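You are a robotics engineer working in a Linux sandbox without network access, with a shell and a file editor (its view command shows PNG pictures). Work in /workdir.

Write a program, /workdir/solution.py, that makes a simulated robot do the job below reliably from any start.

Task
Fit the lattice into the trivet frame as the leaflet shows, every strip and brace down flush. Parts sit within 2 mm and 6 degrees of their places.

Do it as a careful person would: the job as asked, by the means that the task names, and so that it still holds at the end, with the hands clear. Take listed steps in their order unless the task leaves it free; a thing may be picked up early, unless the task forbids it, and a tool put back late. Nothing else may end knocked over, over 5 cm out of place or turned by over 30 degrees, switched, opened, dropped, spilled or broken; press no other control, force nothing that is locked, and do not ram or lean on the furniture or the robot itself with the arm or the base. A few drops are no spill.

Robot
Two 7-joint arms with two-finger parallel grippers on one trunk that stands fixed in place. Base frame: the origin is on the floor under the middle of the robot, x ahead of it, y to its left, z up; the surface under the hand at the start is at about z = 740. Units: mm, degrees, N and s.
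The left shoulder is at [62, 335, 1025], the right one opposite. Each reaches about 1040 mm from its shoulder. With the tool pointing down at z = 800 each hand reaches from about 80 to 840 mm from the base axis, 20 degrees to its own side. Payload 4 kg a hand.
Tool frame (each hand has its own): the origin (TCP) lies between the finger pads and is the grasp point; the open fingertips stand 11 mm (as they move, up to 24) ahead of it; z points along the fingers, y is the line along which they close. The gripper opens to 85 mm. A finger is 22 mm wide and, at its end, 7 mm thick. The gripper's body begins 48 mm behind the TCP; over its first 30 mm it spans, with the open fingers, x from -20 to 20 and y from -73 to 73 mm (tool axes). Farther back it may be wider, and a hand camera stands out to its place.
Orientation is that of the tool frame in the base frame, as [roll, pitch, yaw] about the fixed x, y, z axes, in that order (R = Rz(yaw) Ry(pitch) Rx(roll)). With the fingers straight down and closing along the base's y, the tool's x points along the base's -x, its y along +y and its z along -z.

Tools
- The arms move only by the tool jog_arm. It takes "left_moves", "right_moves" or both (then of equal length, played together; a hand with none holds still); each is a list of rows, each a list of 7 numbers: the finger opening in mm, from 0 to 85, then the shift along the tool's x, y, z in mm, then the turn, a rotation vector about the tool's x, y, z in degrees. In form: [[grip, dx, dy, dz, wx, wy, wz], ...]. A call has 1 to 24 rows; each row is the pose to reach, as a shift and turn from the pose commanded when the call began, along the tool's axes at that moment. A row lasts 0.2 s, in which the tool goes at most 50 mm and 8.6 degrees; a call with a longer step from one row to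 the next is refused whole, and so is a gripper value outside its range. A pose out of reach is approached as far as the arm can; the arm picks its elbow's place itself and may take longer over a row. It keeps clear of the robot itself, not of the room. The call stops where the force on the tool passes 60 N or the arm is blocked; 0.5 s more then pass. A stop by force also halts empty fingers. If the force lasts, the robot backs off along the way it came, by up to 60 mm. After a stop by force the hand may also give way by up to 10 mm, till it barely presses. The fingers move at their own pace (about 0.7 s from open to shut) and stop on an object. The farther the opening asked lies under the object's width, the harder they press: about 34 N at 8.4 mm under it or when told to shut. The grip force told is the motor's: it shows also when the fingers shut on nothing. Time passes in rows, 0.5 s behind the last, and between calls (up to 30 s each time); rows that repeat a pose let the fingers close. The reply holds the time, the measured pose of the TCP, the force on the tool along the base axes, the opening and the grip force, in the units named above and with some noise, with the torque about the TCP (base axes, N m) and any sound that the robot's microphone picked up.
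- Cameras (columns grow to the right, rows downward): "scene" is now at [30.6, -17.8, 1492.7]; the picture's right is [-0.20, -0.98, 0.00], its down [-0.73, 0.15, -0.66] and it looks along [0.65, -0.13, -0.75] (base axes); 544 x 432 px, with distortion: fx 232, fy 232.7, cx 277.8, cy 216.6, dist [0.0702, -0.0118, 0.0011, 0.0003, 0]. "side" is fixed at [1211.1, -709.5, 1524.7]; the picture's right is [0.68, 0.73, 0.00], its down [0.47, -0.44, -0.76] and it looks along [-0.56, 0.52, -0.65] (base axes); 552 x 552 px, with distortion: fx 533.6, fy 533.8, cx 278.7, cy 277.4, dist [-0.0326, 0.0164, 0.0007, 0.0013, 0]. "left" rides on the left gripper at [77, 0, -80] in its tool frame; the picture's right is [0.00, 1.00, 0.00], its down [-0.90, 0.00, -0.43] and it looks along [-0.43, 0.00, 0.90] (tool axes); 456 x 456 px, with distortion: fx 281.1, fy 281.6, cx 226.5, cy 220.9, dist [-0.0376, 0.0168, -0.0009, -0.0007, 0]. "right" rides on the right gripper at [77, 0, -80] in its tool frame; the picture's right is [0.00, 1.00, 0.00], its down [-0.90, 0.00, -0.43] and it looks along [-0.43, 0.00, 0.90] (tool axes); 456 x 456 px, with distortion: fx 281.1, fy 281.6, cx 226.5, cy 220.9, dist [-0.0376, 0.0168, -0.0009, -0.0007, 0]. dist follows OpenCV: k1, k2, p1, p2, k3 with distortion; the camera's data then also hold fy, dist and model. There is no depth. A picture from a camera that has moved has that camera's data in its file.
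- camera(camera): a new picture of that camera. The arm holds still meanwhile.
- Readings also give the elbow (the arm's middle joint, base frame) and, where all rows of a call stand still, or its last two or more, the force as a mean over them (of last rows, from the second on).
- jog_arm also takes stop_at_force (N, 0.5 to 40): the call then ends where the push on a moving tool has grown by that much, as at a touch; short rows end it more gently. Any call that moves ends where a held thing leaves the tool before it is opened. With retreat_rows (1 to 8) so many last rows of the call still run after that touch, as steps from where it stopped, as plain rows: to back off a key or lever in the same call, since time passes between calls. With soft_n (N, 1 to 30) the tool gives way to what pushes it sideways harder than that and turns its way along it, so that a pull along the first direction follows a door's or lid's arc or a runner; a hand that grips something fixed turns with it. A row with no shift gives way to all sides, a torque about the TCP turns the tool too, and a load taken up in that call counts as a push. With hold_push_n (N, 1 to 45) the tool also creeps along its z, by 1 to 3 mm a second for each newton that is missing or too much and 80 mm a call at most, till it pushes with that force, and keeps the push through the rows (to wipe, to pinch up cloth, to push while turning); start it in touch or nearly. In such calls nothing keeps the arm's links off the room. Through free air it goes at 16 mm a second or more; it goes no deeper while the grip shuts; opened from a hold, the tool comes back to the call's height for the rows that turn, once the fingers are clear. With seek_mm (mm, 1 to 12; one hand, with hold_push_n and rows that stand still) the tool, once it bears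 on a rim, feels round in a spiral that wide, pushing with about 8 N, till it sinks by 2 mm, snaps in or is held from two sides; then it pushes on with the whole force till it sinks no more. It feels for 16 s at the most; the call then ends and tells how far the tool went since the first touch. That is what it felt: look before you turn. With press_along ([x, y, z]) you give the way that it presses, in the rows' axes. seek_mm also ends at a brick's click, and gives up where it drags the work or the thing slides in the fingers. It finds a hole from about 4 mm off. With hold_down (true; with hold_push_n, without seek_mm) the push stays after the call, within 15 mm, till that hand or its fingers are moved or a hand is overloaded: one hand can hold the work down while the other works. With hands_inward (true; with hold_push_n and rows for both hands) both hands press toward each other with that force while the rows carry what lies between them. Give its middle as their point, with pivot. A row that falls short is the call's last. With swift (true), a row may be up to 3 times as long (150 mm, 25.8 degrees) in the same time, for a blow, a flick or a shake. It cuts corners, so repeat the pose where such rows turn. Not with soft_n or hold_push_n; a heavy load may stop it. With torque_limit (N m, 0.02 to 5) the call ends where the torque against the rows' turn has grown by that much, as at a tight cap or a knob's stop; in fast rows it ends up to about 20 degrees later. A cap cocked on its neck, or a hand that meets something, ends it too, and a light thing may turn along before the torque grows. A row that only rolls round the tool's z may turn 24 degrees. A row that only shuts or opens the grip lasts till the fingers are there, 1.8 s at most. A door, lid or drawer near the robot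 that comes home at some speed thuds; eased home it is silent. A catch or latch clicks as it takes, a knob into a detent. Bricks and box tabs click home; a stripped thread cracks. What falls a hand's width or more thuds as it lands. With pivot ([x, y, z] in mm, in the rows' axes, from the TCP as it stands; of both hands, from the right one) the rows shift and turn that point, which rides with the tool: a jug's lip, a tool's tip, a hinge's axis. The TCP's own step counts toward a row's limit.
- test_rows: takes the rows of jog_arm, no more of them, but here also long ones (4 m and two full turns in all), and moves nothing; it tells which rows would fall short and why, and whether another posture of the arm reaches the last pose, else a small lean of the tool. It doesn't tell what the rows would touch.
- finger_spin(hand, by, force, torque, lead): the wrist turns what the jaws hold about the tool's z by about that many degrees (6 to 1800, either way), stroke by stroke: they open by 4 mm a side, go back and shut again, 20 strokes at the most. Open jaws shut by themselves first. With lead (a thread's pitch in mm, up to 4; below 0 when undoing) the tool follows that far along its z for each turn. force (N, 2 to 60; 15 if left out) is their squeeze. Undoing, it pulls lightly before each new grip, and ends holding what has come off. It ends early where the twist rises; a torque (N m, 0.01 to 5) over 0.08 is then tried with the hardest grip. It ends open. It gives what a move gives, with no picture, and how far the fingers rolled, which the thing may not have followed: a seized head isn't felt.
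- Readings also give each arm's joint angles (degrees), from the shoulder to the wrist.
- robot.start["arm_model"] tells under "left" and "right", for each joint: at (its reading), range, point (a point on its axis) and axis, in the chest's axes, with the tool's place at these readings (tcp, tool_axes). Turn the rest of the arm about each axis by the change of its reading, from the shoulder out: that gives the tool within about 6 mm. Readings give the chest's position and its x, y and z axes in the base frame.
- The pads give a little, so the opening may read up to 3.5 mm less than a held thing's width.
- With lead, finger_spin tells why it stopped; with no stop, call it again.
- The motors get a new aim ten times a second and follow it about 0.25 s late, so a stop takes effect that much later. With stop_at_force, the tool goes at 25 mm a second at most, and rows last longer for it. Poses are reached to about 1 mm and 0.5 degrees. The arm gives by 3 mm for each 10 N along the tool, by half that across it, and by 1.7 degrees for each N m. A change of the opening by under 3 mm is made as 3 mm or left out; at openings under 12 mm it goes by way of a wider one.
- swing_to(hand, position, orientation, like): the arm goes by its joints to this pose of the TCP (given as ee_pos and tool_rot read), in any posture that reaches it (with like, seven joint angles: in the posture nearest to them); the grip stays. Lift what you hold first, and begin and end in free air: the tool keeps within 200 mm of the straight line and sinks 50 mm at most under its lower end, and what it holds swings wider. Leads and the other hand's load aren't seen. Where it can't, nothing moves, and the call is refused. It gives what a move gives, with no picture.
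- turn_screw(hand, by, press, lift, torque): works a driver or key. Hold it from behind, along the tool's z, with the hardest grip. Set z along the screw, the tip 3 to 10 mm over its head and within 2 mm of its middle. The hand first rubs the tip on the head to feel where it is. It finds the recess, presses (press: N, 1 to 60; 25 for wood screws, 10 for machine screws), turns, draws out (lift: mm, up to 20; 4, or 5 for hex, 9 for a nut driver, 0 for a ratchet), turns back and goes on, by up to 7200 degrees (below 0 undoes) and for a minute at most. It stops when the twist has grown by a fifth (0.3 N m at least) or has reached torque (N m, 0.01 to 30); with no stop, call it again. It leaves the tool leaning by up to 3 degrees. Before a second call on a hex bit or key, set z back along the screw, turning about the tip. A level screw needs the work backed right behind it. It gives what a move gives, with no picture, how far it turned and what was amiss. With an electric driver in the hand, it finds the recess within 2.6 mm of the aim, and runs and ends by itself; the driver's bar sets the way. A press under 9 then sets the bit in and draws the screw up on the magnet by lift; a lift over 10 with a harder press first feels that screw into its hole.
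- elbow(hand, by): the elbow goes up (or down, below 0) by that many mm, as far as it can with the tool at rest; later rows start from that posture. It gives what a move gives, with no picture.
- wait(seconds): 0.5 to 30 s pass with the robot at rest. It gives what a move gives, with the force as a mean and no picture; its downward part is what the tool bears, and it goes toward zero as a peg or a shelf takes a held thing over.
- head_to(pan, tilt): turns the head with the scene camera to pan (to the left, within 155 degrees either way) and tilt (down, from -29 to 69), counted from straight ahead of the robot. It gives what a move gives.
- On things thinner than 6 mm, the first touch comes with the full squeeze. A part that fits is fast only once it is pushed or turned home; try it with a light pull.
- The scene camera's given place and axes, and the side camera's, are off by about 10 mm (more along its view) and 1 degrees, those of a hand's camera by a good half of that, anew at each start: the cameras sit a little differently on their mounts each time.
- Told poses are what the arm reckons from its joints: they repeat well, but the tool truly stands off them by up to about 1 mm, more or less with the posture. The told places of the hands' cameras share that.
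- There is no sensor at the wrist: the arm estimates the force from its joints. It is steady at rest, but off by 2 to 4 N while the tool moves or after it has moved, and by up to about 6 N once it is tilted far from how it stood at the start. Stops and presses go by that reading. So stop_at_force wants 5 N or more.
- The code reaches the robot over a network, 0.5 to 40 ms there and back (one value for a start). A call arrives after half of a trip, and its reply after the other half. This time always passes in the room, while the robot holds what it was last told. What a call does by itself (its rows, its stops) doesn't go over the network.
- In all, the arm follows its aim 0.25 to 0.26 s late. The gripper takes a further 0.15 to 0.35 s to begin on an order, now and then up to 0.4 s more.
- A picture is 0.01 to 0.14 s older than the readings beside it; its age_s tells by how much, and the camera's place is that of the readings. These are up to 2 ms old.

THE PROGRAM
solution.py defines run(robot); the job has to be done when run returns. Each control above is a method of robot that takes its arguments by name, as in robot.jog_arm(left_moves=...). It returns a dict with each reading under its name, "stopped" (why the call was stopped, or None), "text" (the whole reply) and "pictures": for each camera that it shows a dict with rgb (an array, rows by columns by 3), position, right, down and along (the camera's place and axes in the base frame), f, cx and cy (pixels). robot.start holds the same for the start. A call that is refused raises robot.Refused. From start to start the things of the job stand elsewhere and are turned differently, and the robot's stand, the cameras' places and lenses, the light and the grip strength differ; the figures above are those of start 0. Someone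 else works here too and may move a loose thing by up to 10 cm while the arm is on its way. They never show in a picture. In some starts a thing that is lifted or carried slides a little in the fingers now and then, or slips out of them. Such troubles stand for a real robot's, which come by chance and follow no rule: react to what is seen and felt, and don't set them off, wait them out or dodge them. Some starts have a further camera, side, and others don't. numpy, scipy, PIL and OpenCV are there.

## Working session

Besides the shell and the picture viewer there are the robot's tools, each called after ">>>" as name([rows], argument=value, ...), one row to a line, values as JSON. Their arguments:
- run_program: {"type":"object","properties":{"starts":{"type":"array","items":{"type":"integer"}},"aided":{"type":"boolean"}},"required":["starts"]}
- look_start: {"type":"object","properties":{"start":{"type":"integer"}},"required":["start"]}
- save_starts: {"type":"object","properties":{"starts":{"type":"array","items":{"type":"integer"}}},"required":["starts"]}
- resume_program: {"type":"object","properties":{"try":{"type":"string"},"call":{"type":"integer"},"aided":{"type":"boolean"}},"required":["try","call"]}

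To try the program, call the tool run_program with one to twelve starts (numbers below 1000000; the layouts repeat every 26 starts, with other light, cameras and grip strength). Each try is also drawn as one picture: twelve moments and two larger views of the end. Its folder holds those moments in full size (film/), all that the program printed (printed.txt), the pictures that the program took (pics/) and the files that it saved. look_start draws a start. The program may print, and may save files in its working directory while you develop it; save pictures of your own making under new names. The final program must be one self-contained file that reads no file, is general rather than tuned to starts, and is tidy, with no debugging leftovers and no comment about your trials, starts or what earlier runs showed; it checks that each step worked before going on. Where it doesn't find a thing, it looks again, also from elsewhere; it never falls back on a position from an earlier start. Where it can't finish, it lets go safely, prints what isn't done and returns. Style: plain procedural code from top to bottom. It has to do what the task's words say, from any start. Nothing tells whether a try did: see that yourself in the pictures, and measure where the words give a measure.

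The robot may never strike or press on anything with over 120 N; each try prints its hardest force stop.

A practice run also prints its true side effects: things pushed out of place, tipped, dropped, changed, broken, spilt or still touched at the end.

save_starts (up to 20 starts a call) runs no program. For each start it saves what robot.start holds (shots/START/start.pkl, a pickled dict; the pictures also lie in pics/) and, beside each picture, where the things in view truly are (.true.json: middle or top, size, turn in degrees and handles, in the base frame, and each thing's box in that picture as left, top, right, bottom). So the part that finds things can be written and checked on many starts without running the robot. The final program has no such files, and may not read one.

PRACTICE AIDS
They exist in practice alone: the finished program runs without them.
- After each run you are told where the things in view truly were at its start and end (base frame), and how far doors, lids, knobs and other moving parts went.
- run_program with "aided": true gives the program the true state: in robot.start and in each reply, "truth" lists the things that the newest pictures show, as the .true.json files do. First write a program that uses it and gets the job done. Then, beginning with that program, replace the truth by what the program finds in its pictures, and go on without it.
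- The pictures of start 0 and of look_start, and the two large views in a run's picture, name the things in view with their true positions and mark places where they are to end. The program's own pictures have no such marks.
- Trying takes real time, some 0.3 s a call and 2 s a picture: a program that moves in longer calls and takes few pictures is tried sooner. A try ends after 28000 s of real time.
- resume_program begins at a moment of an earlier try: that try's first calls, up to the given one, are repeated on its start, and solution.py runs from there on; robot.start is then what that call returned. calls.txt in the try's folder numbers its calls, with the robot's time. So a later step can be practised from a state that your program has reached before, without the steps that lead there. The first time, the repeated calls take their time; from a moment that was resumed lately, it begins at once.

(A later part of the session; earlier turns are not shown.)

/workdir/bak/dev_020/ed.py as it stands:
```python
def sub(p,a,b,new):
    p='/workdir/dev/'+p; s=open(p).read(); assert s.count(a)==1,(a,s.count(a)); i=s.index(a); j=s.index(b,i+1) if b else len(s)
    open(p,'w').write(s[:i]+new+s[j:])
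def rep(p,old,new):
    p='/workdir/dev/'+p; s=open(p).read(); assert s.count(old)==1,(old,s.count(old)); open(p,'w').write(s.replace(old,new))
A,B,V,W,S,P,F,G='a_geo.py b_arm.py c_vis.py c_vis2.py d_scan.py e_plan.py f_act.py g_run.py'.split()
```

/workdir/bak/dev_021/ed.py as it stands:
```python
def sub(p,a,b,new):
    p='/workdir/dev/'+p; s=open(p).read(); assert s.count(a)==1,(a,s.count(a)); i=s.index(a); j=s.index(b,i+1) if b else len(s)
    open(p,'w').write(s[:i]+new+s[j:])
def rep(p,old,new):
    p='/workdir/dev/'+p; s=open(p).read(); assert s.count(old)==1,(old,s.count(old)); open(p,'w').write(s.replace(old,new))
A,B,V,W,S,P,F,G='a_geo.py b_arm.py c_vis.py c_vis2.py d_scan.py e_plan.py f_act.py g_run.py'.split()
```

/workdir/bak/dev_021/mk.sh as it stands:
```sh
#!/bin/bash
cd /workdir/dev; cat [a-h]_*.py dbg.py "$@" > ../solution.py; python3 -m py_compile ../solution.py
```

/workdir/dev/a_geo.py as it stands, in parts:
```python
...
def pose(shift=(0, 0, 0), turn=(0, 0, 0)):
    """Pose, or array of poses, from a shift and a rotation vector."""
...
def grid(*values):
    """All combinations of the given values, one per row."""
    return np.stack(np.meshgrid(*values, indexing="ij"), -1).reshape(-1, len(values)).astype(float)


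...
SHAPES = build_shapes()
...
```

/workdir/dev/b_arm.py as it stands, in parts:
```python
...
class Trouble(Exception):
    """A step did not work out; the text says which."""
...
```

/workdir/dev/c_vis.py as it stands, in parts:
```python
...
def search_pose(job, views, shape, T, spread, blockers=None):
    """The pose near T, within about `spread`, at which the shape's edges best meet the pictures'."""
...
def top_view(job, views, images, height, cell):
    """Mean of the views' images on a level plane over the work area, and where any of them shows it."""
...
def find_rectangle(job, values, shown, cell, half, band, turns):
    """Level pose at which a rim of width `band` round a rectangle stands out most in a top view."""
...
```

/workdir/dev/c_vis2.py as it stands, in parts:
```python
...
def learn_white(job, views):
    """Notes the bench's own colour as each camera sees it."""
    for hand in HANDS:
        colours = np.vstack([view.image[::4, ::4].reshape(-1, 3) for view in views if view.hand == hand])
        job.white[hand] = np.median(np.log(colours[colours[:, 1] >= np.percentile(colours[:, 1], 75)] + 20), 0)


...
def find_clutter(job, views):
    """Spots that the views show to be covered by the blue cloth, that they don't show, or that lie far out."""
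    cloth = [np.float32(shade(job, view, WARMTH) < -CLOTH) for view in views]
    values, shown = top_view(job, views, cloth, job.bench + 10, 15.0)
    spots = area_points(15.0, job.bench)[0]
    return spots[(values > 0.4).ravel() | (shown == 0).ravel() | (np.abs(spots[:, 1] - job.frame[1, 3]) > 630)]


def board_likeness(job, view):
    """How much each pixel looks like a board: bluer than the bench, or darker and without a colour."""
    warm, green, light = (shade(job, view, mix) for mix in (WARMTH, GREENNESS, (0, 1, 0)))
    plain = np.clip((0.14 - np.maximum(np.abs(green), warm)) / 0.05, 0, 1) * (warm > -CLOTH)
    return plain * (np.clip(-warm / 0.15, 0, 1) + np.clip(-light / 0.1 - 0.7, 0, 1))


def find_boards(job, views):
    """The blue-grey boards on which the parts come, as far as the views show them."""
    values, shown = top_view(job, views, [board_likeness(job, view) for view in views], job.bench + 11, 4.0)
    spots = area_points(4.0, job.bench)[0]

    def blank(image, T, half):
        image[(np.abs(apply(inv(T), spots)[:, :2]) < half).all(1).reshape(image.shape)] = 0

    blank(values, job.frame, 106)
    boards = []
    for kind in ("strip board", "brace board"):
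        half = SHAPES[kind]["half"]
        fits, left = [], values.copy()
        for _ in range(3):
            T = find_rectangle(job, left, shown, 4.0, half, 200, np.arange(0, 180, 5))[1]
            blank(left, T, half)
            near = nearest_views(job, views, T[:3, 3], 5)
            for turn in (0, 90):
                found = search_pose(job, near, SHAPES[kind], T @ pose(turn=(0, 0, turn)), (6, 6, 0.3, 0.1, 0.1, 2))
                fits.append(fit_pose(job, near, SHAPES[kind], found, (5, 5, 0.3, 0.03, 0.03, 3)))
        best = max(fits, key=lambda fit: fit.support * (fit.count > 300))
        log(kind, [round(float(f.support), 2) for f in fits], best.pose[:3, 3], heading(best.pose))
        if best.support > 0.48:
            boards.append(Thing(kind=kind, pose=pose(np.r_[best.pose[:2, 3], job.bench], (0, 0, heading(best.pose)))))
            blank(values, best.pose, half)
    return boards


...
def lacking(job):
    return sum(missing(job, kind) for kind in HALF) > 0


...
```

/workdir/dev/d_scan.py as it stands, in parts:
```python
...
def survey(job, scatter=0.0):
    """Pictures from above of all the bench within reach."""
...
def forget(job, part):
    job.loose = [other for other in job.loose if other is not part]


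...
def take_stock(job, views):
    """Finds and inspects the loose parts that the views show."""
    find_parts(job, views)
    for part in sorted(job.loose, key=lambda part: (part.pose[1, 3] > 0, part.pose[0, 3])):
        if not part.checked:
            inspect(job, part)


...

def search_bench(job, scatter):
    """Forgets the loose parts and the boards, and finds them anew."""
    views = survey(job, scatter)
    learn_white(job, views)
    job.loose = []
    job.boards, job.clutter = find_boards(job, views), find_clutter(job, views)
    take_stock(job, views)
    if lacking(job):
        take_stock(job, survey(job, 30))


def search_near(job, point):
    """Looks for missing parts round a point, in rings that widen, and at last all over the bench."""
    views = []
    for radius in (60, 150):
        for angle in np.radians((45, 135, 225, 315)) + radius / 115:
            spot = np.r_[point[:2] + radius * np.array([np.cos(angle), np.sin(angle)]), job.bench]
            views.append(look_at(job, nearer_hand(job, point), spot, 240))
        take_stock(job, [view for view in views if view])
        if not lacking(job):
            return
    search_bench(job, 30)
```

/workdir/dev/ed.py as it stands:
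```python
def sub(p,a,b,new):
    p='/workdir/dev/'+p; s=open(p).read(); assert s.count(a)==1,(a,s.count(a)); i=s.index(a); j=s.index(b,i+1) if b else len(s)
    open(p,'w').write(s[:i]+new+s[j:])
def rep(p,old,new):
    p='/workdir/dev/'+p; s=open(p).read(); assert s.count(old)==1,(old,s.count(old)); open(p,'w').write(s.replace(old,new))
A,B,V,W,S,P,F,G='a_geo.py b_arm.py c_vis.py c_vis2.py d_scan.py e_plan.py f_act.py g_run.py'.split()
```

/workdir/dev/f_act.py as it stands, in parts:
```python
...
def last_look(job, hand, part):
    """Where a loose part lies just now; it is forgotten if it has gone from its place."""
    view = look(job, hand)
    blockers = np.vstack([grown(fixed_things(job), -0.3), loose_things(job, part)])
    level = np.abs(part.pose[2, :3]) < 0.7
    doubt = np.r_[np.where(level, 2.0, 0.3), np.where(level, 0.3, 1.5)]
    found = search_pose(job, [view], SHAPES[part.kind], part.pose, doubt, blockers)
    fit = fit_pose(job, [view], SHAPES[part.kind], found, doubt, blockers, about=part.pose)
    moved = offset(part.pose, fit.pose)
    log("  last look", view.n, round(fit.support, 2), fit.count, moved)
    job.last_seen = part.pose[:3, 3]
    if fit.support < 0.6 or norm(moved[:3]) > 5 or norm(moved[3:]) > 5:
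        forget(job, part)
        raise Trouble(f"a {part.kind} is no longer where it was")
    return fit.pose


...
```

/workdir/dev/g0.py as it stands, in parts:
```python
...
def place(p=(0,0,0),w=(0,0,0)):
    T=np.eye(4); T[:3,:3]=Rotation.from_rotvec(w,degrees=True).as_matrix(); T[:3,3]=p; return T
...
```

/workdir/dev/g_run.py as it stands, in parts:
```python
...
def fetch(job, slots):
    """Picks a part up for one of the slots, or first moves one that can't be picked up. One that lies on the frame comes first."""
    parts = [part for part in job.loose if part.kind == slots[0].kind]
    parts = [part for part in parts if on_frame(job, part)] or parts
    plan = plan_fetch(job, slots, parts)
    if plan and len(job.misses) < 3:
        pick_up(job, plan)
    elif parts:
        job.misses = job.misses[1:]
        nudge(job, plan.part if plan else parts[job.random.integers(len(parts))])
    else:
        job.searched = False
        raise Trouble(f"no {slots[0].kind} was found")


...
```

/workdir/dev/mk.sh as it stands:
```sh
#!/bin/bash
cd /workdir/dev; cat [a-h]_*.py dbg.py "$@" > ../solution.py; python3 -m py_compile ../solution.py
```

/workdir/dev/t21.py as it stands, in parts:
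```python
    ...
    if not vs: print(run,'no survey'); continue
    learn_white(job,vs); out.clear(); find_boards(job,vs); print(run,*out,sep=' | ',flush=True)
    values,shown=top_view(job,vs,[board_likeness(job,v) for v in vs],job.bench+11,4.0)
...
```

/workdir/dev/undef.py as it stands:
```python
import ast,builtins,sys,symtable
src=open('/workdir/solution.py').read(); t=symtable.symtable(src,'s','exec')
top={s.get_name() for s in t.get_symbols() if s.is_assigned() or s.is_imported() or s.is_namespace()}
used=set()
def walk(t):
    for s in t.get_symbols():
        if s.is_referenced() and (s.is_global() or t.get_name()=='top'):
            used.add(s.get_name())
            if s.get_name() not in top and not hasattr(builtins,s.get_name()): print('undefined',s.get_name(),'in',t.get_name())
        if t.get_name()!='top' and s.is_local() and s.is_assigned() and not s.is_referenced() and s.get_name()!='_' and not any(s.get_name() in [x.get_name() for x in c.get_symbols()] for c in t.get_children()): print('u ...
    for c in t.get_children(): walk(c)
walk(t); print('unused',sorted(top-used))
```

View /workdir/v.png

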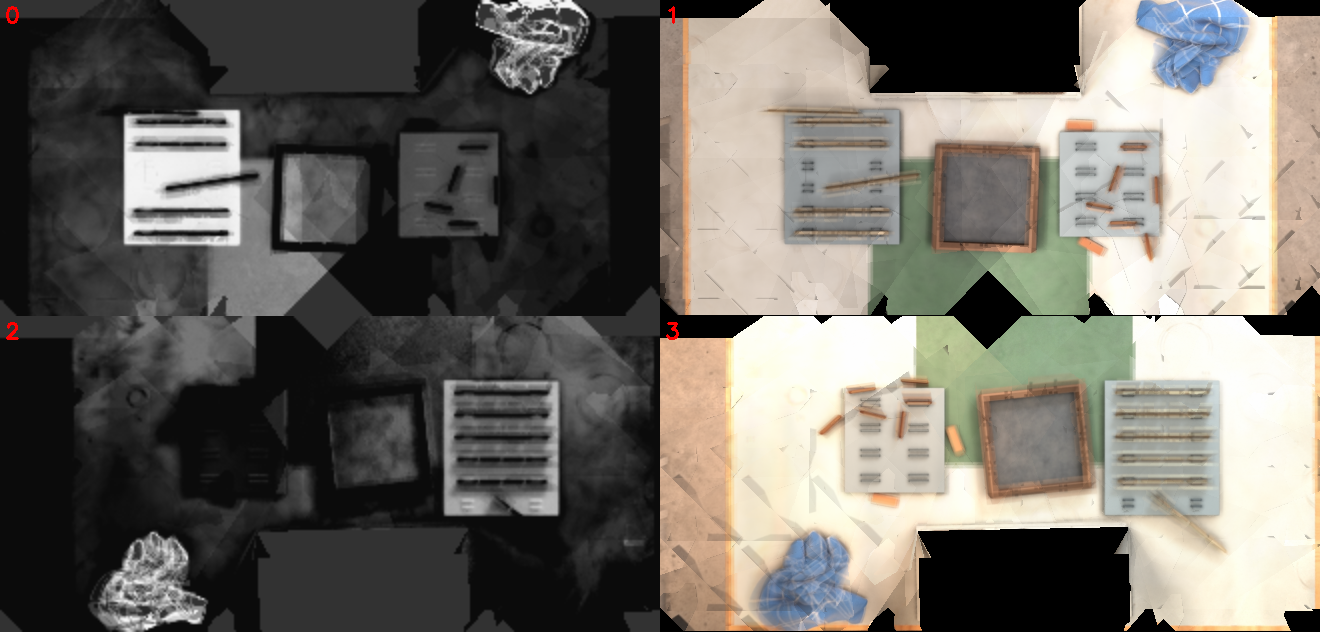

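```bash
cd /workdir; export OMP_NUM_THREADS=1; sed -i 's/    learn_white(job,vs); out.clear()/    job.white={}; learn_white(job,vs); out.clear()/' dev/t21.py; python3 dev/t21.py
```

```text
014_start26 | strip 0.69 #2 next 0.31 [ 644. -396.] 90 | brace 0.77 #0 next 0.35 [660. 140.] 90
014_start27 | strip 0.70 #2 next 0.44 [ 646. -246.] 90 | brace 0.73 #0 next 0.32 [660. 289.] 90
014_start29 | strip 0.64 #2 next 0.26 [ 645. -395.] 90 | brace 0.79 #0 next 0.31 [660. 141.] 90
014_start33 [Errno 2] No such file or directory: '/workdir/runs/014_start33/job.pkl'
014_start40 | strip 0.70 #1 next 0.36 [605. 295.] 90 | brace 0.68 #0 next 0.29 [ 590. -241.] 90
014_start43 | strip 0.75 #2 next 0.39 [ 646. -344.] 90 | brace 0.76 #0 next 0.34 [660. 191.] 90
014_start46 | strip 0.37 #3 next 0.33 [ 715. -293.] -90 | brace 0.67 #0 next 0.32 [661. 238.] 90
014_start51 | strip 0.81 #2 next 0.34 [ 695. -346.] 90 | brace 0.72 #0 next 0.32 [710. 190.] 90
018_start21 | strip 0.74 #2 next 0.41 [ 645. -345.] 90 | brace 0.79 #0 next 0.28 [662. 179.] 91
019_start0 | strip 0.70 #2 next 0.37 [ 645. -396.] 90 | brace 0.77 #0 next 0.30 [661. 139.] 90
019_start1 | strip 0.63 #0 next 0.39 [ 645. -245.] 90 | brace 0.65 #0 next 0.27 [660. 290.] 90
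019_start2 | strip 0.69 #3 next 0.40 [ 646. -344.] 90 | brace 0.76 #0 next 0.31 [660. 190.] 90
019_start3 | strip 0.62 #2 next 0.31 [ 646. -396.] 90 | brace 0.73 #0 next 0.33 [660. 140.] 90
019_start4 | strip 0.80 #2 next 0.42 [ 645. -295.] 90 | brace 0.77 #0 next 0.38 [660. 241.] 90
019_start5 | strip 0.65 #0 next 0.39 [ 645. -295.] 90 | brace 0.80 #0 next 0.29 [655. 255.] 86
021_start11 | strip 0.84 #2 next 0.42 [ 645. -295.] 90 | brace 0.78 #0 next 0.37 [660. 240.] 90
021_start14 | strip 0.76 #0 next 0.47 [605. 295.] 90 | brace 0.82 #0 next 0.34 [ 590. -240.] 90
021_start17 | strip 0.68 #2 next 0.31 [ 645. -345.] 90 | brace 0.74 #0 next 0.29 [660. 190.] 90
021_start18 | strip 0.63 #2 next 0.44 [ 646. -245.] 90 | brace 0.62 #0 next 0.20 [659. 291.] 90
021_start25 | strip 0.78 #0 next 0.37 [ 695. -345.] 90 | brace 0.80 #2 next 0.35 [711. 190.] 90
021_start6 | strip 0.75 #2 next 0.52 [ 645. -246.] 90 | brace 0.72 #0 next 0.31 [660. 290.] 90
021_start7 | strip 0.44 #3 next 0.34 [ 705. -196.] 90 | brace 0.78 #0 next 0.38 [660. 341.] 90
021_start9 | strip 0.46 #3 next 0.34 [ 705. -195.] 90 | brace 0.72 #0 next 0.37 [660. 341.] 90
```

```bash
cd /workdir; grep -h "brace board" runs/018_start21/log.txt runs/019_start5/log.txt
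```

```text
brace board [0.79, 0.29, 0.32, 0.38, 0.19, 0.31] [661.79 178.9  740.11] 91.322567160876
brace board [0.8, 0.3, 0.4, 0.38, 0.36, 0.28] [654.99 254.65 739.9 ] 86.35035035190508
```

View /workdir/v.png

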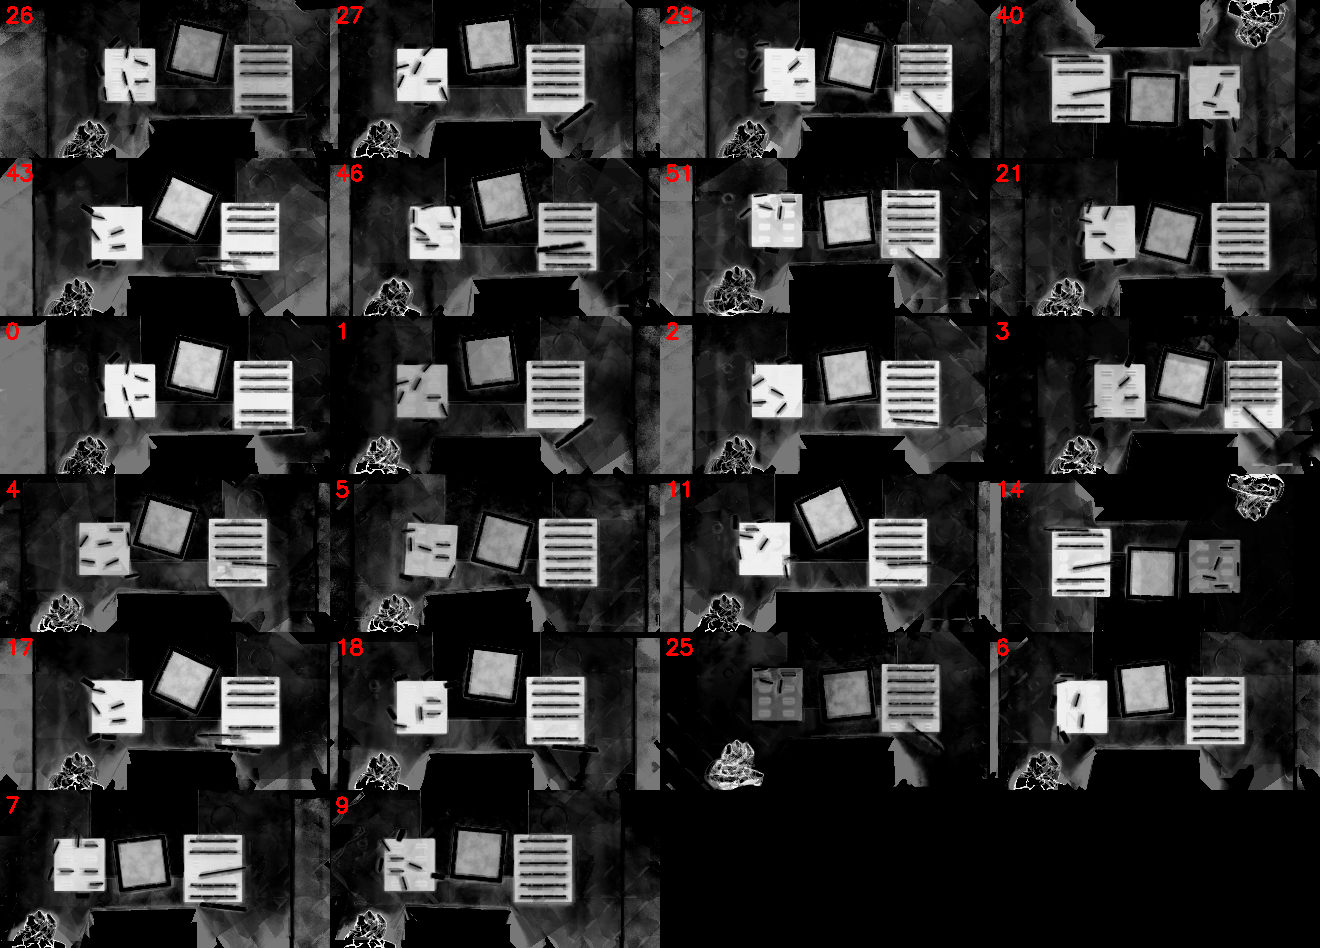

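```bash
cd /workdir; export OMP_NUM_THREADS=1; python3 - <<'E'
exec(open('dev/ed.py').read())
rep(W,'''    values, shown = top_view(job, views, [board_likeness(job, view) for view in views], job.bench + 11, 4.0)
''','''    values = top_view(job, views, [board_likeness(job, view) for view in views], job.bench + 11, 4.0)[0]
''')
rep(W,'''    blank(values, job.frame, 106)
''','''    blank(values, job.frame, 106)
    values = cv2.morphologyEx(values, cv2.MORPH_CLOSE, np.ones((5, 5)))
''')
rep(W,'find_rectangle(job, left, shown, 4.0,','find_rectangle(job, left, np.ones_like(left), 4.0,')
E
python3 dev/t21.py | cut -c1-120
```

```text
014_start26 | strip 0.69 #2 next 0.31 [ 644. -396.] 90 | brace 0.77 #0 next 0.35 [660. 140.] 90
014_start27 | strip 0.70 #2 next 0.44 [ 646. -246.] 90 | brace 0.73 #0 next 0.32 [660. 289.] 90
014_start29 | strip 0.62 #2 next 0.37 [ 645. -395.] 90 | brace 0.79 #0 next 0.30 [660. 141.] 90
014_start33 [Errno 2] No such file or directory: '/workdir/runs/014_start33/job.pkl'
014_start40 | strip 0.44 #1 next 0.37 [581. 295.] 90 | brace 0.68 #0 next 0.41 [ 590. -241.] 90
014_start43 | strip 0.75 #2 next 0.39 [ 646. -344.] 90 | brace 0.76 #0 next 0.34 [660. 191.] 90
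014_start46 | strip 0.64 #2 next 0.34 [ 644. -294.] 90 | brace 0.67 #0 next 0.32 [661. 238.] 90
014_start51 | strip 0.81 #2 next 0.34 [ 695. -346.] 90 | brace 0.72 #0 next 0.32 [710. 190.] 90
018_start21 | strip 0.74 #2 next 0.41 [ 645. -345.] 90 | brace 0.79 #0 next 0.28 [662. 179.] 91
019_start0 | strip 0.70 #2 next 0.37 [ 645. -396.] 90 | brace 0.77 #0 next 0.30 [661. 139.] 90
019_start1 | strip 0.63 #0 next 0.39 [ 645. -245.] 90 | brace 0.65 #0 next 0.27 [660. 290.] 90
019_start2 | strip 0.68 #2 next 0.31 [ 646. -344.] 90 | brace 0.76 #0 next 0.31 [660. 190.] 90
019_start3 | strip 0.62 #2 next 0.30 [ 646. -396.] 90 | brace 0.73 #0 next 0.33 [660. 140.] 90
019_start4 | strip 0.80 #0 next 0.42 [ 645. -295.] 90 | brace 0.77 #0 next 0.30 [660. 241.] 90
019_start5 | strip 0.65 #0 next 0.39 [ 645. -295.] 90 | brace 0.80 #0 next 0.29 [655. 255.] 86
021_start11 | strip 0.84 #2 next 0.42 [ 645. -295.] 90 | brace 0.78 #0 next 0.33 [660. 240.] 90
021_start14 | strip 0.76 #0 next 0.47 [605. 295.] 90 | brace 0.82 #2 next 0.34 [ 590. -240.] 90
021_start17 | strip 0.68 #2 next 0.31 [ 645. -345.] 90 | brace 0.74 #0 next 0.24 [660. 190.] 90
021_start18 | strip 0.63 #0 next 0.44 [ 646. -245.] 90 | brace 0.62 #0 next 0.20 [659. 291.] 90
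021_start25 | strip 0.78 #2 next 0.37 [ 695. -345.] 90 | brace 0.80 #2 next 0.35 [711. 190.] 90
021_start6 | strip 0.75 #2 next 0.52 [ 645. -246.] 90 | brace 0.72 #0 next 0.31 [660. 290.] 90
021_start7 | strip 0.72 #2 next 0.39 [ 645. -195.] 90 | brace 0.78 #0 next 0.33 [660. 341.] 90
021_start9 | strip 0.69 #2 next 0.43 [ 646. -195.] 90 | brace 0.72 #0 next 0.28 [660. 341.] 90
```

```bash
cd /workdir; export OMP_NUM_THREADS=1; python3 - <<'E'
exec(open('dev/ed.py').read())
rep(W,'''            for turn in (0, 90):
                found = search_pose(job, near, SHAPES[kind], T @ pose(turn=(0, 0, turn)), (6, 6, 0.3, 0.1, 0.1, 2))
''','''            for turn, spread in grid((0, 90), (6, 15)):
                found = search_pose(job, near, SHAPES[kind], T @ pose(turn=(0, 0, turn)), (spread, spread, 0.3, 0.1, 0.1, 2))
''')
sub(S,'def search_bench(','def search_near(','''def search_bench(job, scatter):
    """Forgets the loose parts, and finds them and the boards anew."""
    job.loose = []
    for spread in (scatter, 30):
        views = survey(job, spread)
        learn_white(job, views)
        job.boards, job.clutter = max(find_boards(job, views), job.boards, key=len), find_clutter(job, views)
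        take_stock(job, views)
        if len(job.boards) == 2 and not lacking(job):
            return


''')
rep(F,'''        forget(job, part)
        raise Trouble(f"a {part.kind} is no longer where it was")''','''        job.searched = False
        raise Trouble(f"a {part.kind} is no longer where it was")''')
rep(F,'"""Where a loose part lies just now; it is forgotten if it has gone from its place."""','"""Where a loose part lies just now. If it has gone from its place, the bench has to be searched anew."""')
E
python3 dev/t21.py | awk '{print $1,$4,$8,$9,$10,$11,$14}' | paste - - ; bash dev/mk.sh;  python3 dev/undef.py | grep -v "unused local"
```

```text
014_start26 0.69 [ 644. -396.] 90 0.78	014_start27 0.70 [ 646. -246.] 90 0.73
014_start29 0.63 [ 645. -395.] 90 0.79	014_start33 No directory: '/workdir/runs/014_start33/job.pkl'   
014_start40 0.71 [605. 295.] 90 | #1	014_start43 0.76 [ 646. -344.] 90 0.76
014_start46 0.64 [ 644. -294.] 90 0.67	014_start51 0.81 [ 695. -346.] 90 0.72
018_start21 0.74 [ 645. -345.] 90 0.79	019_start0 0.70 [ 645. -396.] 90 0.77
019_start1 0.64 [ 645. -245.] 90 0.66	019_start2 0.68 [ 646. -344.] 90 0.76
019_start3 0.62 [ 646. -396.] 90 0.73	019_start4 0.80 [ 645. -295.] 90 0.77
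019_start5 0.65 [ 645. -295.] 90 0.80	021_start11 0.83 [ 645. -295.] 90 0.78
021_start14 0.76 [605. 295.] 90 | #4	021_start17 0.69 [ 645. -345.] 90 0.74
021_start18 0.63 [ 646. -245.] 90 0.62	021_start25 0.77 [ 695. -345.] 90 0.80
021_start6 0.75 [ 645. -246.] 90 0.71	021_start7 0.72 [ 645. -195.] 90 0.79
021_start9 0.69 [ 646. -195.] 90 0.72	
unused ['_JOB', 'build_grips', 'os', 'restore', 'run']
```

>>> run_program(starts=[14,25,2,10,12,15,20,24])

```text
start 14: the program ran to its end; ended at 1179 s after 811 calls; force stops 0; side effects: none; picture: runs/022_start14/film.png
truly, at the start (base frame, mm): trivet frame middle [564.0, 7.0, 754.0], turned -2.0 degrees; bearer strip middle [495.0, 295.0, 760.0], turned -90.0 degrees; cross strip middle [735.0, 353.0, 760.0], turned -92.0 degrees; bearer strip middle [539.0, 295.0, 760.0], turned -90.0 degrees; cross strip middle [671.0, 295.0, 760.0], turned -90.0 degrees; bearer strip middle [597.0, 234.0, 760.0], turned -82.0 degrees; cross strip middle [715.0, 295.0, 760.0], turned -90.0 degrees; cherry brace middle [547.0, -220.0, 760.0], turned -100.0 degrees; cherry brace middle [579.0, -334.0, 760.0], turned 3.0 degrees; cherry brace middle [466.0, -318.0, 755.0], turned 11.0 degrees; cherry brace middle [708.0, -182.0, 742.0], turned -92.0 degrees; cherry brace middle [514.0, -268.0, 760.0], turned 92.0 degrees; cherry brace middle [602.0, -249.0, 760.0], turned 161.0 degrees; cherry brace middle [464.0, -205.0, 742.0], turned -119.0 degrees; cherry brace middle [665.0, -288.0, 760.0], turned -90.0 degrees; strip board middle [605.0, 295.0, 748.0], turned -90.0 degrees
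truly, at the end (base frame, mm): trivet frame middle [564.0, 7.0, 754.0], turned -2.0 degrees; bearer strip middle [566.0, 54.0, 759.0], turned 178.0 degrees; cross strip middle [518.0, 9.0, 759.0], turned -92.0 degrees; bearer strip middle [562.0, -38.0, 759.0], turned 178.0 degrees; cross strip middle [564.0, 7.0, 759.0], turned -92.0 degrees; bearer strip middle [564.0, 7.0, 759.0], turned 178.0 degrees; cross strip middle [610.0, 6.0, 759.0], turned -92.0 degrees; cherry brace middle [539.0, -60.0, 759.0], turned 133.0 degrees; cherry brace middle [632.0, -18.0, 759.0], turned 42.0 degrees; cherry brace middle [585.0, -62.0, 759.0], turned -136.0 degrees; cherry brace middle [590.0, 75.0, 759.0], turned -47.0 degrees; cherry brace middle [496.0, 33.0, 759.0], turned -137.0 degrees; cherry brace middle [544.0, 77.0, 759.0], turned -137.0 degrees; cherry brace middle [634.0, 28.0, 759.0], turned 133.0 degrees; cherry brace middle [494.0, -13.0, 759.0], turned 133.0 degrees; strip board middle [602.0, 295.0, 748.0], turned -90.0 degrees
Trouble: a part slipped out of the left hand.
Done: all strips and braces sit flush in the frame.

start 25: the program ran to its end; ended at 1670 s after 1118 calls; force stops 0; side effects: none; picture: runs/022_start25/film.png
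truly, at the start (base frame, mm): trivet frame middle [709.0, -91.0, 754.0], turned 96.0 degrees; bearer strip middle [805.0, -345.0, 760.0], turned 90.0 degrees; cross strip middle [673.0, -345.0, 760.0], turned 90.0 degrees; bearer strip middle [761.0, -345.0, 760.0], turned 90.0 degrees; cross strip middle [629.0, -345.0, 760.0], turned 90.0 degrees; bearer strip middle [717.0, -345.0, 760.0], turned 90.0 degrees; cross strip middle [546.0, -399.0, 758.0], turned -128.0 degrees; cherry brace middle [785.0, 142.0, 760.0], turned 90.0 degrees; cherry brace middle [828.0, 150.0, 749.0], turned 86.0 degrees; cherry brace middle [761.0, 233.0, 760.0], turned -104.0 degrees; cherry brace middle [590.0, 211.0, 742.0], turned -101.0 degrees; cherry brace middle [741.0, 176.0, 760.0], turned 173.0 degrees; cherry brace middle [741.0, 318.0, 749.0], turned 132.0 degrees; cherry brace middle [809.0, 255.0, 760.0], turned 98.0 degrees; cherry brace middle [711.0, 69.0, 742.0], turned -160.0 degrees; trivet leaflet middle [444.0, -66.0, 873.0], turned 91.0 degrees
truly, at the end (base frame, mm): trivet frame middle [682.0, -77.0, 754.0], turned 95.0 degrees; bearer strip middle [727.0, -73.0, 759.0], turned -85.0 degrees; cross strip middle [682.0, -76.0, 759.0], turned -175.0 degrees; bearer strip middle [681.0, -77.0, 759.0], turned 95.0 degrees; cross strip middle [686.0, -123.0, 759.0], turned -175.0 degrees; bearer strip middle [636.0, -81.0, 759.0], turned 95.0 degrees; cross strip middle [678.0, -31.0, 759.0], turned -175.0 degrees; cherry brace middle [711.0, -143.0, 759.0], turned 50.0 degrees; cherry brace middle [826.0, 215.0, 742.0], turned 88.0 degrees; cherry brace middle [615.0, -105.0, 759.0], turned -40.0 degrees; cherry brace middle [698.0, -6.0, 759.0],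 turned -40.0 degrees; cherry brace middle [611.0, -60.0, 759.0], turned -130.0 degrees; cherry brace middle [752.0, -93.0, 759.0], turned 50.0 degrees; cherry brace middle [665.0, -148.0, 759.0], turned 140.0 degrees; cherry brace middle [652.0, -10.0, 759.0], turned -130.0 degrees; blue cloth middle [427.0, 358.0, 759.0], its own corners [[473.0, 311.0, 741.0], [516.0, 382.0, 759.0], [334.0, 401.0, 741.0], [337.0, 257.0, 741.0]], 27% lying open
Trouble: a part slipped out of the left hand.
Trouble: a brace is no longer where it was.
Trouble: no hand can get at a brace.
Trouble: no hand can get at a brace.
Trouble: no hand can get at a brace.
Trouble: no hand can get at a brace.
Trouble: no hand can get at a brace.
Trouble: no hand can get at a brace.
Trouble: no hand can get at a brace.
Trouble: no hand can get at a brace.
Trouble: no hand can get at a brace.
Trouble: no hand can get at a brace.
Trouble: no hand can get at a brace.
Trouble: no hand can get at a brace.
Not done: still to fit are 1 x brace.

start 2: the program ran to its end; ended at 1278 s after 969 calls; force stops 0; side effects: none; picture: runs/022_start2/film.png
truly, at the start (base frame, mm): trivet frame middle [722.0, -92.0, 754.0], turned 98.0 degrees; bearer strip middle [755.0, -345.0, 760.0], turned 90.0 degrees; cross strip middle [623.0, -345.0, 760.0], turned 90.0 degrees; bearer strip middle [711.0, -345.0, 760.0], turned 90.0 degrees; cross strip middle [579.0, -345.0, 760.0], turned 90.0 degrees; bearer strip middle [667.0, -345.0, 760.0], turned 90.0 degrees; cross strip middle [540.0, -364.0, 761.0], turned -95.0 degrees; cherry brace middle [639.0, 304.0, 749.0], turned 3.0 degrees; cherry brace middle [754.0, 284.0, 760.0], turned 2.0 degrees; cherry brace middle [655.0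, 189.0, 760.0], turned -117.0 degrees; cherry brace middle [675.0, 80.0, 749.0], turned -4.0 degrees; cherry brace middle [783.0, 166.0, 742.0], turned 112.0 degrees; cherry brace middle [695.0, 264.0, 760.0], turned -57.0 degrees; cherry brace middle [616.0, 260.0, 760.0], turned 93.0 degrees; cherry brace middle [592.0, 172.0, 760.0], turned 139.0 degrees; trivet leaflet middle [393.0, -104.0, 873.0], turned 89.0 degrees
truly, at the end (base frame, mm): trivet frame middle [717.0, -90.0, 754.0], turned 97.0 degrees; bearer strip middle [717.0, -90.0, 759.0], turned 97.0 degrees; cross strip middle [723.0, -136.0, 759.0], turned -173.0 degrees; bearer strip middle [672.0, -96.0, 759.0], turned 97.0 degrees; cross strip middle [711.0, -44.0, 759.0], turned -173.0 degrees; bearer strip middle [763.0, -84.0, 759.0], turned 97.0 degrees; cross strip middle [717.0, -90.0, 759.0], turned 7.0 degrees; cherry brace middle [646.0, -76.0, 759.0], turned 52.0 degrees; cherry brace middle [704.0, -162.0, 759.0], turned -37.0 degrees; cherry brace middle [652.0, -122.0, 759.0], turned -38.0 degrees; cherry brace middle [789.0, -104.0, 759.0], turned 52.0 degrees; cherry brace middle [782.0, -58.0, 759.0], turned -38.0 degrees; cherry brace middle [686.0, -25.0, 759.0], turned -128.0 degrees; cherry brace middle [731.0, -18.0, 759.0], turned 142.0 degrees; cherry brace middle [749.0, -155.0, 759.0], turned -127.0 degrees; blue cloth middle [377.0, 358.0, 759.0], its own corners [[423.0, 311.0, 741.0], [466.0, 382.0, 759.0], [284.0, 401.0, 741.0], [287.0, 257.0, 741.0]], 27% lying open
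Trouble: a cross is no longer where it was.
Done: all strips and braces sit flush in the frame.

start 10: the program ran to its end; ended at 1432 s after 1006 calls; force stops 0; side effects: none; picture: runs/022_start10/film.png
truly, at the start (base frame, mm): trivet frame middle [683.0, -23.0, 754.0], turned -7.0 degrees; bearer strip middle [755.0, -295.0, 760.0], turned 90.0 degrees; cross strip middle [623.0, -295.0, 760.0], turned 90.0 degrees; bearer strip middle [711.0, -295.0, 760.0], turned 90.0 degrees; cross strip middle [579.0, -295.0, 760.0], turned 90.0 degrees; bearer strip middle [667.0, -295.0, 760.0], turned 90.0 degrees; cross strip middle [535.0, -295.0, 760.0], turned 90.0 degrees; cherry brace middle [757.0, 236.0, 760.0], turned 165.0 degrees; cherry brace middle [637.0, 256.0, 760.0], turned 9.0 degrees; cherry brace middle [608.0, 199.0, 760.0], turned 117.0 degrees; cherry brace middle [538.0, 171.0, 742.0], turned 87.0 degrees; cherry brace middle [729.0, 350.0, 749.0], turned 7.0 degrees; cherry brace middle [661.0, 196.0, 760.0], turned 78.0 degrees; cherry brace middle [785.0, 276.0, 742.0], turned 62.0 degrees; cherry brace middle [570.0, 334.0, 760.0], turned 82.0 degrees; strip board middle [645.0, -295.0, 748.0], turned 90.0 degrees
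truly, at the end (base frame, mm): trivet frame middle [679.0, -21.0, 754.0], turned -8.0 degrees; bearer strip middle [672.0, -67.0, 759.0], turned -8.0 degrees; cross strip middle [679.0, -21.0, 759.0], turned -98.0 degrees; bearer strip middle [678.0, -22.0, 759.0], turned -8.0 degrees; cross strip middle [633.0, -15.0, 759.0], turned -98.0 degrees; bearer strip middle [685.0, 24.0, 759.0], turned -8.0 degrees; cross strip middle [724.0, -28.0, 759.0], turned 82.0 degrees; cherry brace middle [607.0, -34.0, 759.0], turned 127.0 degrees; cherry brace middle [692.0, -93.0, 759.0], turned 38.0 degrees; cherry brace middle [646.0, -87.0, 759.0], turned 127.0 degrees; cherry brace middle [750.0, -9.0, 759.0], turned 127.0 degrees; cherry brace middle [711.0, 43.0, 759.0], turned -53.0 degrees; cherry brace middle [665.0, 50.0, 759.0], turned 37.0 degrees; cherry brace middle [744.0, -54.0, 759.0], turned -142.0 degrees; cherry brace middle [614.0, 11.0, 759.0], turned 37.0 degrees; blue cloth middle [377.0, 408.0, 759.0], its own corners [[423.0, 361.0, 741.0], [466.0, 432.0, 759.0], [284.0, 451.0, 741.0], [287.0, 307.0, 741.0]], 27% lying open
Trouble: the brace has slid too far in the fingers.
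Done: all strips and braces sit flush in the frame.

start 12: the program ran to its end; ended at 1220 s after 942 calls; force stops 0; side effects: none; picture: runs/022_start12/film.png
truly, at the start (base frame, mm): trivet frame middle [689.0, -53.0, 754.0], turned -12.0 degrees; bearer strip middle [755.0, -345.0, 760.0], turned 90.0 degrees; cross strip middle [670.0, -212.0, 749.0], turned 5.0 degrees; bearer strip middle [711.0, -345.0, 760.0], turned 90.0 degrees; cross strip middle [579.0, -345.0, 760.0], turned 90.0 degrees; bearer strip middle [667.0, -345.0, 760.0], turned 90.0 degrees; cross strip middle [535.0, -345.0, 760.0], turned 90.0 degrees; cherry brace middle [717.0, 160.0, 760.0], turned 107.0 degrees; cherry brace middle [687.0, 274.0, 760.0], turned 152.0 degrees; cherry brace middle [635.0, 142.0, 760.0], turned 90.0 degrees; cherry brace middle [561.0, 91.0, 760.0], turned 3.0 degrees; cherry brace middle [759.0, 252.0, 760.0], turned -46.0 degrees; cherry brace middle [654.0, 198.0, 760.0], turned -88.0 degrees; cherry brace middle [615.0, 303.0, 749.0], turned -23.0 degrees; cherry brace middle [529.0, 288.0, 742.0], turned -43.0 degrees; trivet leaflet middle [392.0, -40.0, 873.0], turned 92.0 degrees
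truly, at the end (base frame, mm): trivet frame middle [685.0, -52.0, 754.0], turned -11.0 degrees; bearer strip middle [677.0, -97.0, 759.0], turned -11.0 degrees; cross strip middle [640.0, -43.0, 759.0], turned 79.0 degrees; bearer strip middle [685.0, -52.0, 759.0], turned -11.0 degrees; cross strip middle [731.0, -60.0, 759.0], turned 79.0 degrees; bearer strip middle [694.0, -6.0, 759.0], turned -11.0 degrees; cross strip middle [685.0, -52.0, 759.0], turned -101.0 degrees; cherry brace middle [622.0, -16.0, 759.0], turned 34.0 degrees; cherry brace middle [721.0, 12.0, 759.0], turned 124.0 degrees; cherry brace middle [676.0, 20.0, 759.0], turned 34.0 degrees; cherry brace middle [650.0, -115.0, 759.0], turned -56.0 degrees; cherry brace middle [758.0, -42.0, 759.0], turned -56.0 degrees; cherry brace middle [613.0, -61.0, 759.0], turned -56.0 degrees; cherry brace middle [749.0, -87.0, 759.0], turned 34.0 degrees; cherry brace middle [696.0, -124.0, 759.0], turned 34.0 degrees; blue cloth middle [377.0, 358.0, 759.0], its own corners [[423.0, 311.0, 741.0], [466.0, 382.0, 759.0], [284.0, 401.0, 741.0], [287.0, 257.0, 741.0]], 27% lying open
Trouble: a part slipped out of the right hand.
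Done: all strips and braces sit flush in the frame.

start 15: the program ran to its end; ended at 1472 s after 1056 calls; force stops 0; side effects: none; picture: runs/022_start15/film.png
truly, at the start (base frame, mm): trivet frame middle [730.0, 58.0, 754.0], turned 11.0 degrees; bearer strip middle [755.0, -195.0, 760.0], turned 90.0 degrees; cross strip middle [623.0, -195.0, 760.0], turned 90.0 degrees; bearer strip middle [711.0, -195.0, 760.0], turned 90.0 degrees; cross strip middle [579.0, -195.0, 760.0], turned 90.0 degrees; bearer strip middle [667.0, -195.0, 760.0], turned 90.0 degrees; cross strip middle [535.0, -195.0, 760.0], turned 90.0 degrees; cherry brace middle [667.0, 359.0, 760.0], turned 88.0 degrees; cherry brace middle [687.0, 295.0, 760.0], turned 88.0 degrees; cherry brace middle [603.0, 325.0, 760.0], turned -53.0 degrees; cherry brace middle [539.0, 306.0, 742.0], turned 67.0 degrees; cherry brace middle [775.0, 324.0, 749.0], turned 80.0 degrees; cherry brace middle [704.0, 454.0, 742.0], turned -176.0 degrees; cherry brace middle [722.0, 376.0, 760.0], turned 128.0 degrees; cherry brace middle [589.0, 393.0, 760.0], turned 88.0 degrees; trivet leaflet middle [393.0, 81.0, 873.0], turned 89.0 degrees
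truly, at the end (base frame, mm): trivet frame middle [724.0, 54.0, 754.0], turned 10.0 degrees; bearer strip middle [716.0, 99.0, 759.0], turned 10.0 degrees; cross strip middle [724.0, 54.0, 759.0], turned 100.0 degrees; bearer strip middle [724.0, 54.0, 759.0], turned -170.0 degrees; cross strip middle [770.0, 62.0, 759.0], turned 100.0 degrees; bearer strip middle [732.0, 9.0, 759.0], turned -170.0 degrees; cross strip middle [679.0, 46.0, 759.0], turned 100.0 degrees; cherry brace middle [652.0, 65.0, 759.0], turned 55.0 degrees; cherry brace middle [759.0, -10.0, 759.0], turned 55.0 degrees; cherry brace middle [714.0, -18.0, 759.0], turned -35.0 degrees; cherry brace middle [796.0, 44.0, 759.0], turned 54.0 degrees; cherry brace middle [788.0, 89.0, 759.0], turned 145.0 degrees; cherry brace middle [735.0, 126.0, 759.0], turned -35.0 degrees; cherry brace middle [661.0, 19.0, 759.0], turned 145.0 degrees; cherry brace middle [689.0, 118.0, 759.0], turned 55.0 degrees; blue cloth middle [377.0, 508.0, 759.0], its own corners [[423.0, 461.0, 741.0], [466.0, 532.0, 759.0], [284.0, 551.0, 741.0], [287.0, 407.0, 741.0]], 27% lying open
Trouble: a part slipped out of the right hand.
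Trouble: a part slipped out of the right hand.
Trouble: the fingers missed a brace.
Done: all strips and braces sit flush in the frame.

start 20: the program ran to its end; ended at 1234 s after 892 calls; force stops 0; side effects: none; picture: runs/022_start20/film.png
truly, at the start (base frame, mm): trivet frame middle [797.0, -33.0, 754.0], turned -78.0 degrees; bearer strip middle [755.0, -295.0, 760.0], turned 90.0 degrees; cross strip middle [605.0, -264.0, 757.0], turned -82.0 degrees; bearer strip middle [711.0, -295.0, 760.0], turned 90.0 degrees; cross strip middle [579.0, -295.0, 760.0], turned 90.0 degrees; bearer strip middle [667.0, -295.0, 760.0], turned 90.0 degrees; cross strip middle [535.0, -295.0, 760.0], turned 90.0 degrees; cherry brace middle [610.0, 248.0, 760.0], turned 89.0 degrees; cherry brace middle [685.0, 188.0, 760.0], turned 90.0 degrees; cherry brace middle [668.0, 295.0, 760.0], turned 58.0 degrees; cherry brace middle [650.0, 130.0, 749.0], turned -1.0 degrees; cherry brace middle [727.0, 322.0, 760.0], turned 180.0 degrees; cherry brace middle [764.0, 266.0, 760.0], turned 108.0 degrees; cherry brace middle [636.0, 284.0, 760.0], turned 90.0 degrees; cherry brace middle [746.0, 164.0, 760.0], turned 14.0 degrees; trivet leaflet middle [392.0, -123.0, 873.0], turned 92.0 degrees
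truly, at the end (base frame, mm): trivet frame middle [790.0, -32.0, 754.0], turned -78.0 degrees; bearer strip middle [834.0, -22.0, 759.0], turned 102.0 degrees; cross strip middle [780.0, 13.0, 759.0], turned 12.0 degrees; bearer strip middle [790.0, -32.0, 759.0], turned 102.0 degrees; cross strip middle [790.0, -32.0, 759.0], turned -168.0 degrees; bearer strip middle [745.0, -41.0, 759.0], turned 102.0 degrees; cross strip middle [799.0, -77.0, 759.0], turned -168.0 degrees; cherry brace middle [862.0, -40.0, 759.0], turned 57.0 degrees; cherry brace middle [727.0, -69.0, 759.0], turned 147.0 degrees; cherry brace middle [781.0, -104.0, 759.0], turned 147.0 degrees; cherry brace middle [826.0, -95.0, 759.0], turned -123.0 degrees; cherry brace middle [753.0, 31.0, 759.0], turned -124.0 degrees; cherry brace middle [852.0, 4.0, 759.0], turned 147.0 degrees; cherry brace middle [798.0, 41.0, 759.0], turned 147.0 degrees; cherry brace middle [717.0, -24.0, 759.0], turned 57.0 degrees; blue cloth middle [377.0, 408.0, 759.0], its own corners [[423.0, 361.0, 741.0], [466.0, 432.0, 759.0], [284.0, 451.0, 741.0], [287.0, 307.0, 741.0]], 27% lying open
Done: all strips and braces sit flush in the frame.

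start 24: the program ran to its end; ended at 1822 s after 1280 calls; force stops 0; side effects: none; picture: runs/022_start24/film.png
truly, at the start (base frame, mm): trivet frame middle [720.0, -19.0, 754.0], turned -74.0 degrees; bearer strip middle [755.0, -295.0, 760.0], turned 90.0 degrees; cross strip middle [623.0, -295.0, 760.0], turned 90.0 degrees; bearer strip middle [711.0, -295.0, 760.0], turned 90.0 degrees; cross strip middle [579.0, -295.0, 760.0], turned 90.0 degrees; bearer strip middle [660.0, -271.0, 760.0], turned -74.0 degrees; cross strip middle [535.0, -295.0, 760.0], turned 90.0 degrees; cherry brace middle [735.0, 192.0, 760.0], turned 90.0 degrees; cherry brace middle [780.0, 186.0, 742.0], turned 80.0 degrees; cherry brace middle [663.0, 308.0, 760.0], turned 88.0 degrees; cherry brace middle [691.0, 161.0, 760.0], turned 12.0 degrees; cherry brace middle [612.0, 361.0, 748.0], turned 130.0 degrees; cherry brace middle [707.0, 333.0, 760.0], turned -76.0 degrees; cherry brace middle [617.0, 247.0, 760.0], turned -100.0 degrees; cherry brace middle [556.0, 235.0, 760.0], turned 50.0 degrees; trivet leaflet middle [392.0, -6.0, 873.0], turned 89.0 degrees
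truly, at the end (base frame, mm): trivet frame middle [716.0, -18.0, 754.0], turned -74.0 degrees; bearer strip middle [760.0, -5.0, 759.0], turned -74.0 degrees; cross strip middle [703.0, 27.0, 759.0], turned -164.0 degrees; bearer strip middle [672.0, -30.0, 759.0], turned 106.0 degrees; cross strip middle [728.0, -62.0, 759.0], turned -164.0 degrees; bearer strip middle [716.0, -18.0, 759.0], turned -74.0 degrees; cross strip middle [716.0, -18.0, 759.0], turned -164.0 degrees; cherry brace middle [675.0, 43.0, 759.0], turned 61.0 degrees; cherry brace middle [776.0, 22.0, 759.0], turned 151.0 degrees; cherry brace middle [712.0, -91.0, 759.0], turned 151.0 degrees; cherry brace middle [789.0, -21.0, 759.0], turned 61.0 degrees; cherry brace middle [643.0, -15.0, 759.0], turned -120.0 degrees; cherry brace middle [719.0, 55.0, 759.0], turned -29.0 degrees; cherry brace middle [656.0, -59.0, 759.0], turned -29.0 degrees; cherry brace middle [757.0, -78.0, 759.0], turned 61.0 degrees; blue cloth middle [377.0, 408.0, 759.0], its own corners [[423.0, 361.0, 741.0], [466.0, 432.0, 759.0], [284.0, 451.0, 741.0], [287.0, 307.0, 741.0]], 27% lying open
Trouble: the brace has slid too far in the fingers.
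Trouble: the brace did not go in.
Done: all strips and braces sit flush in the frame.
```

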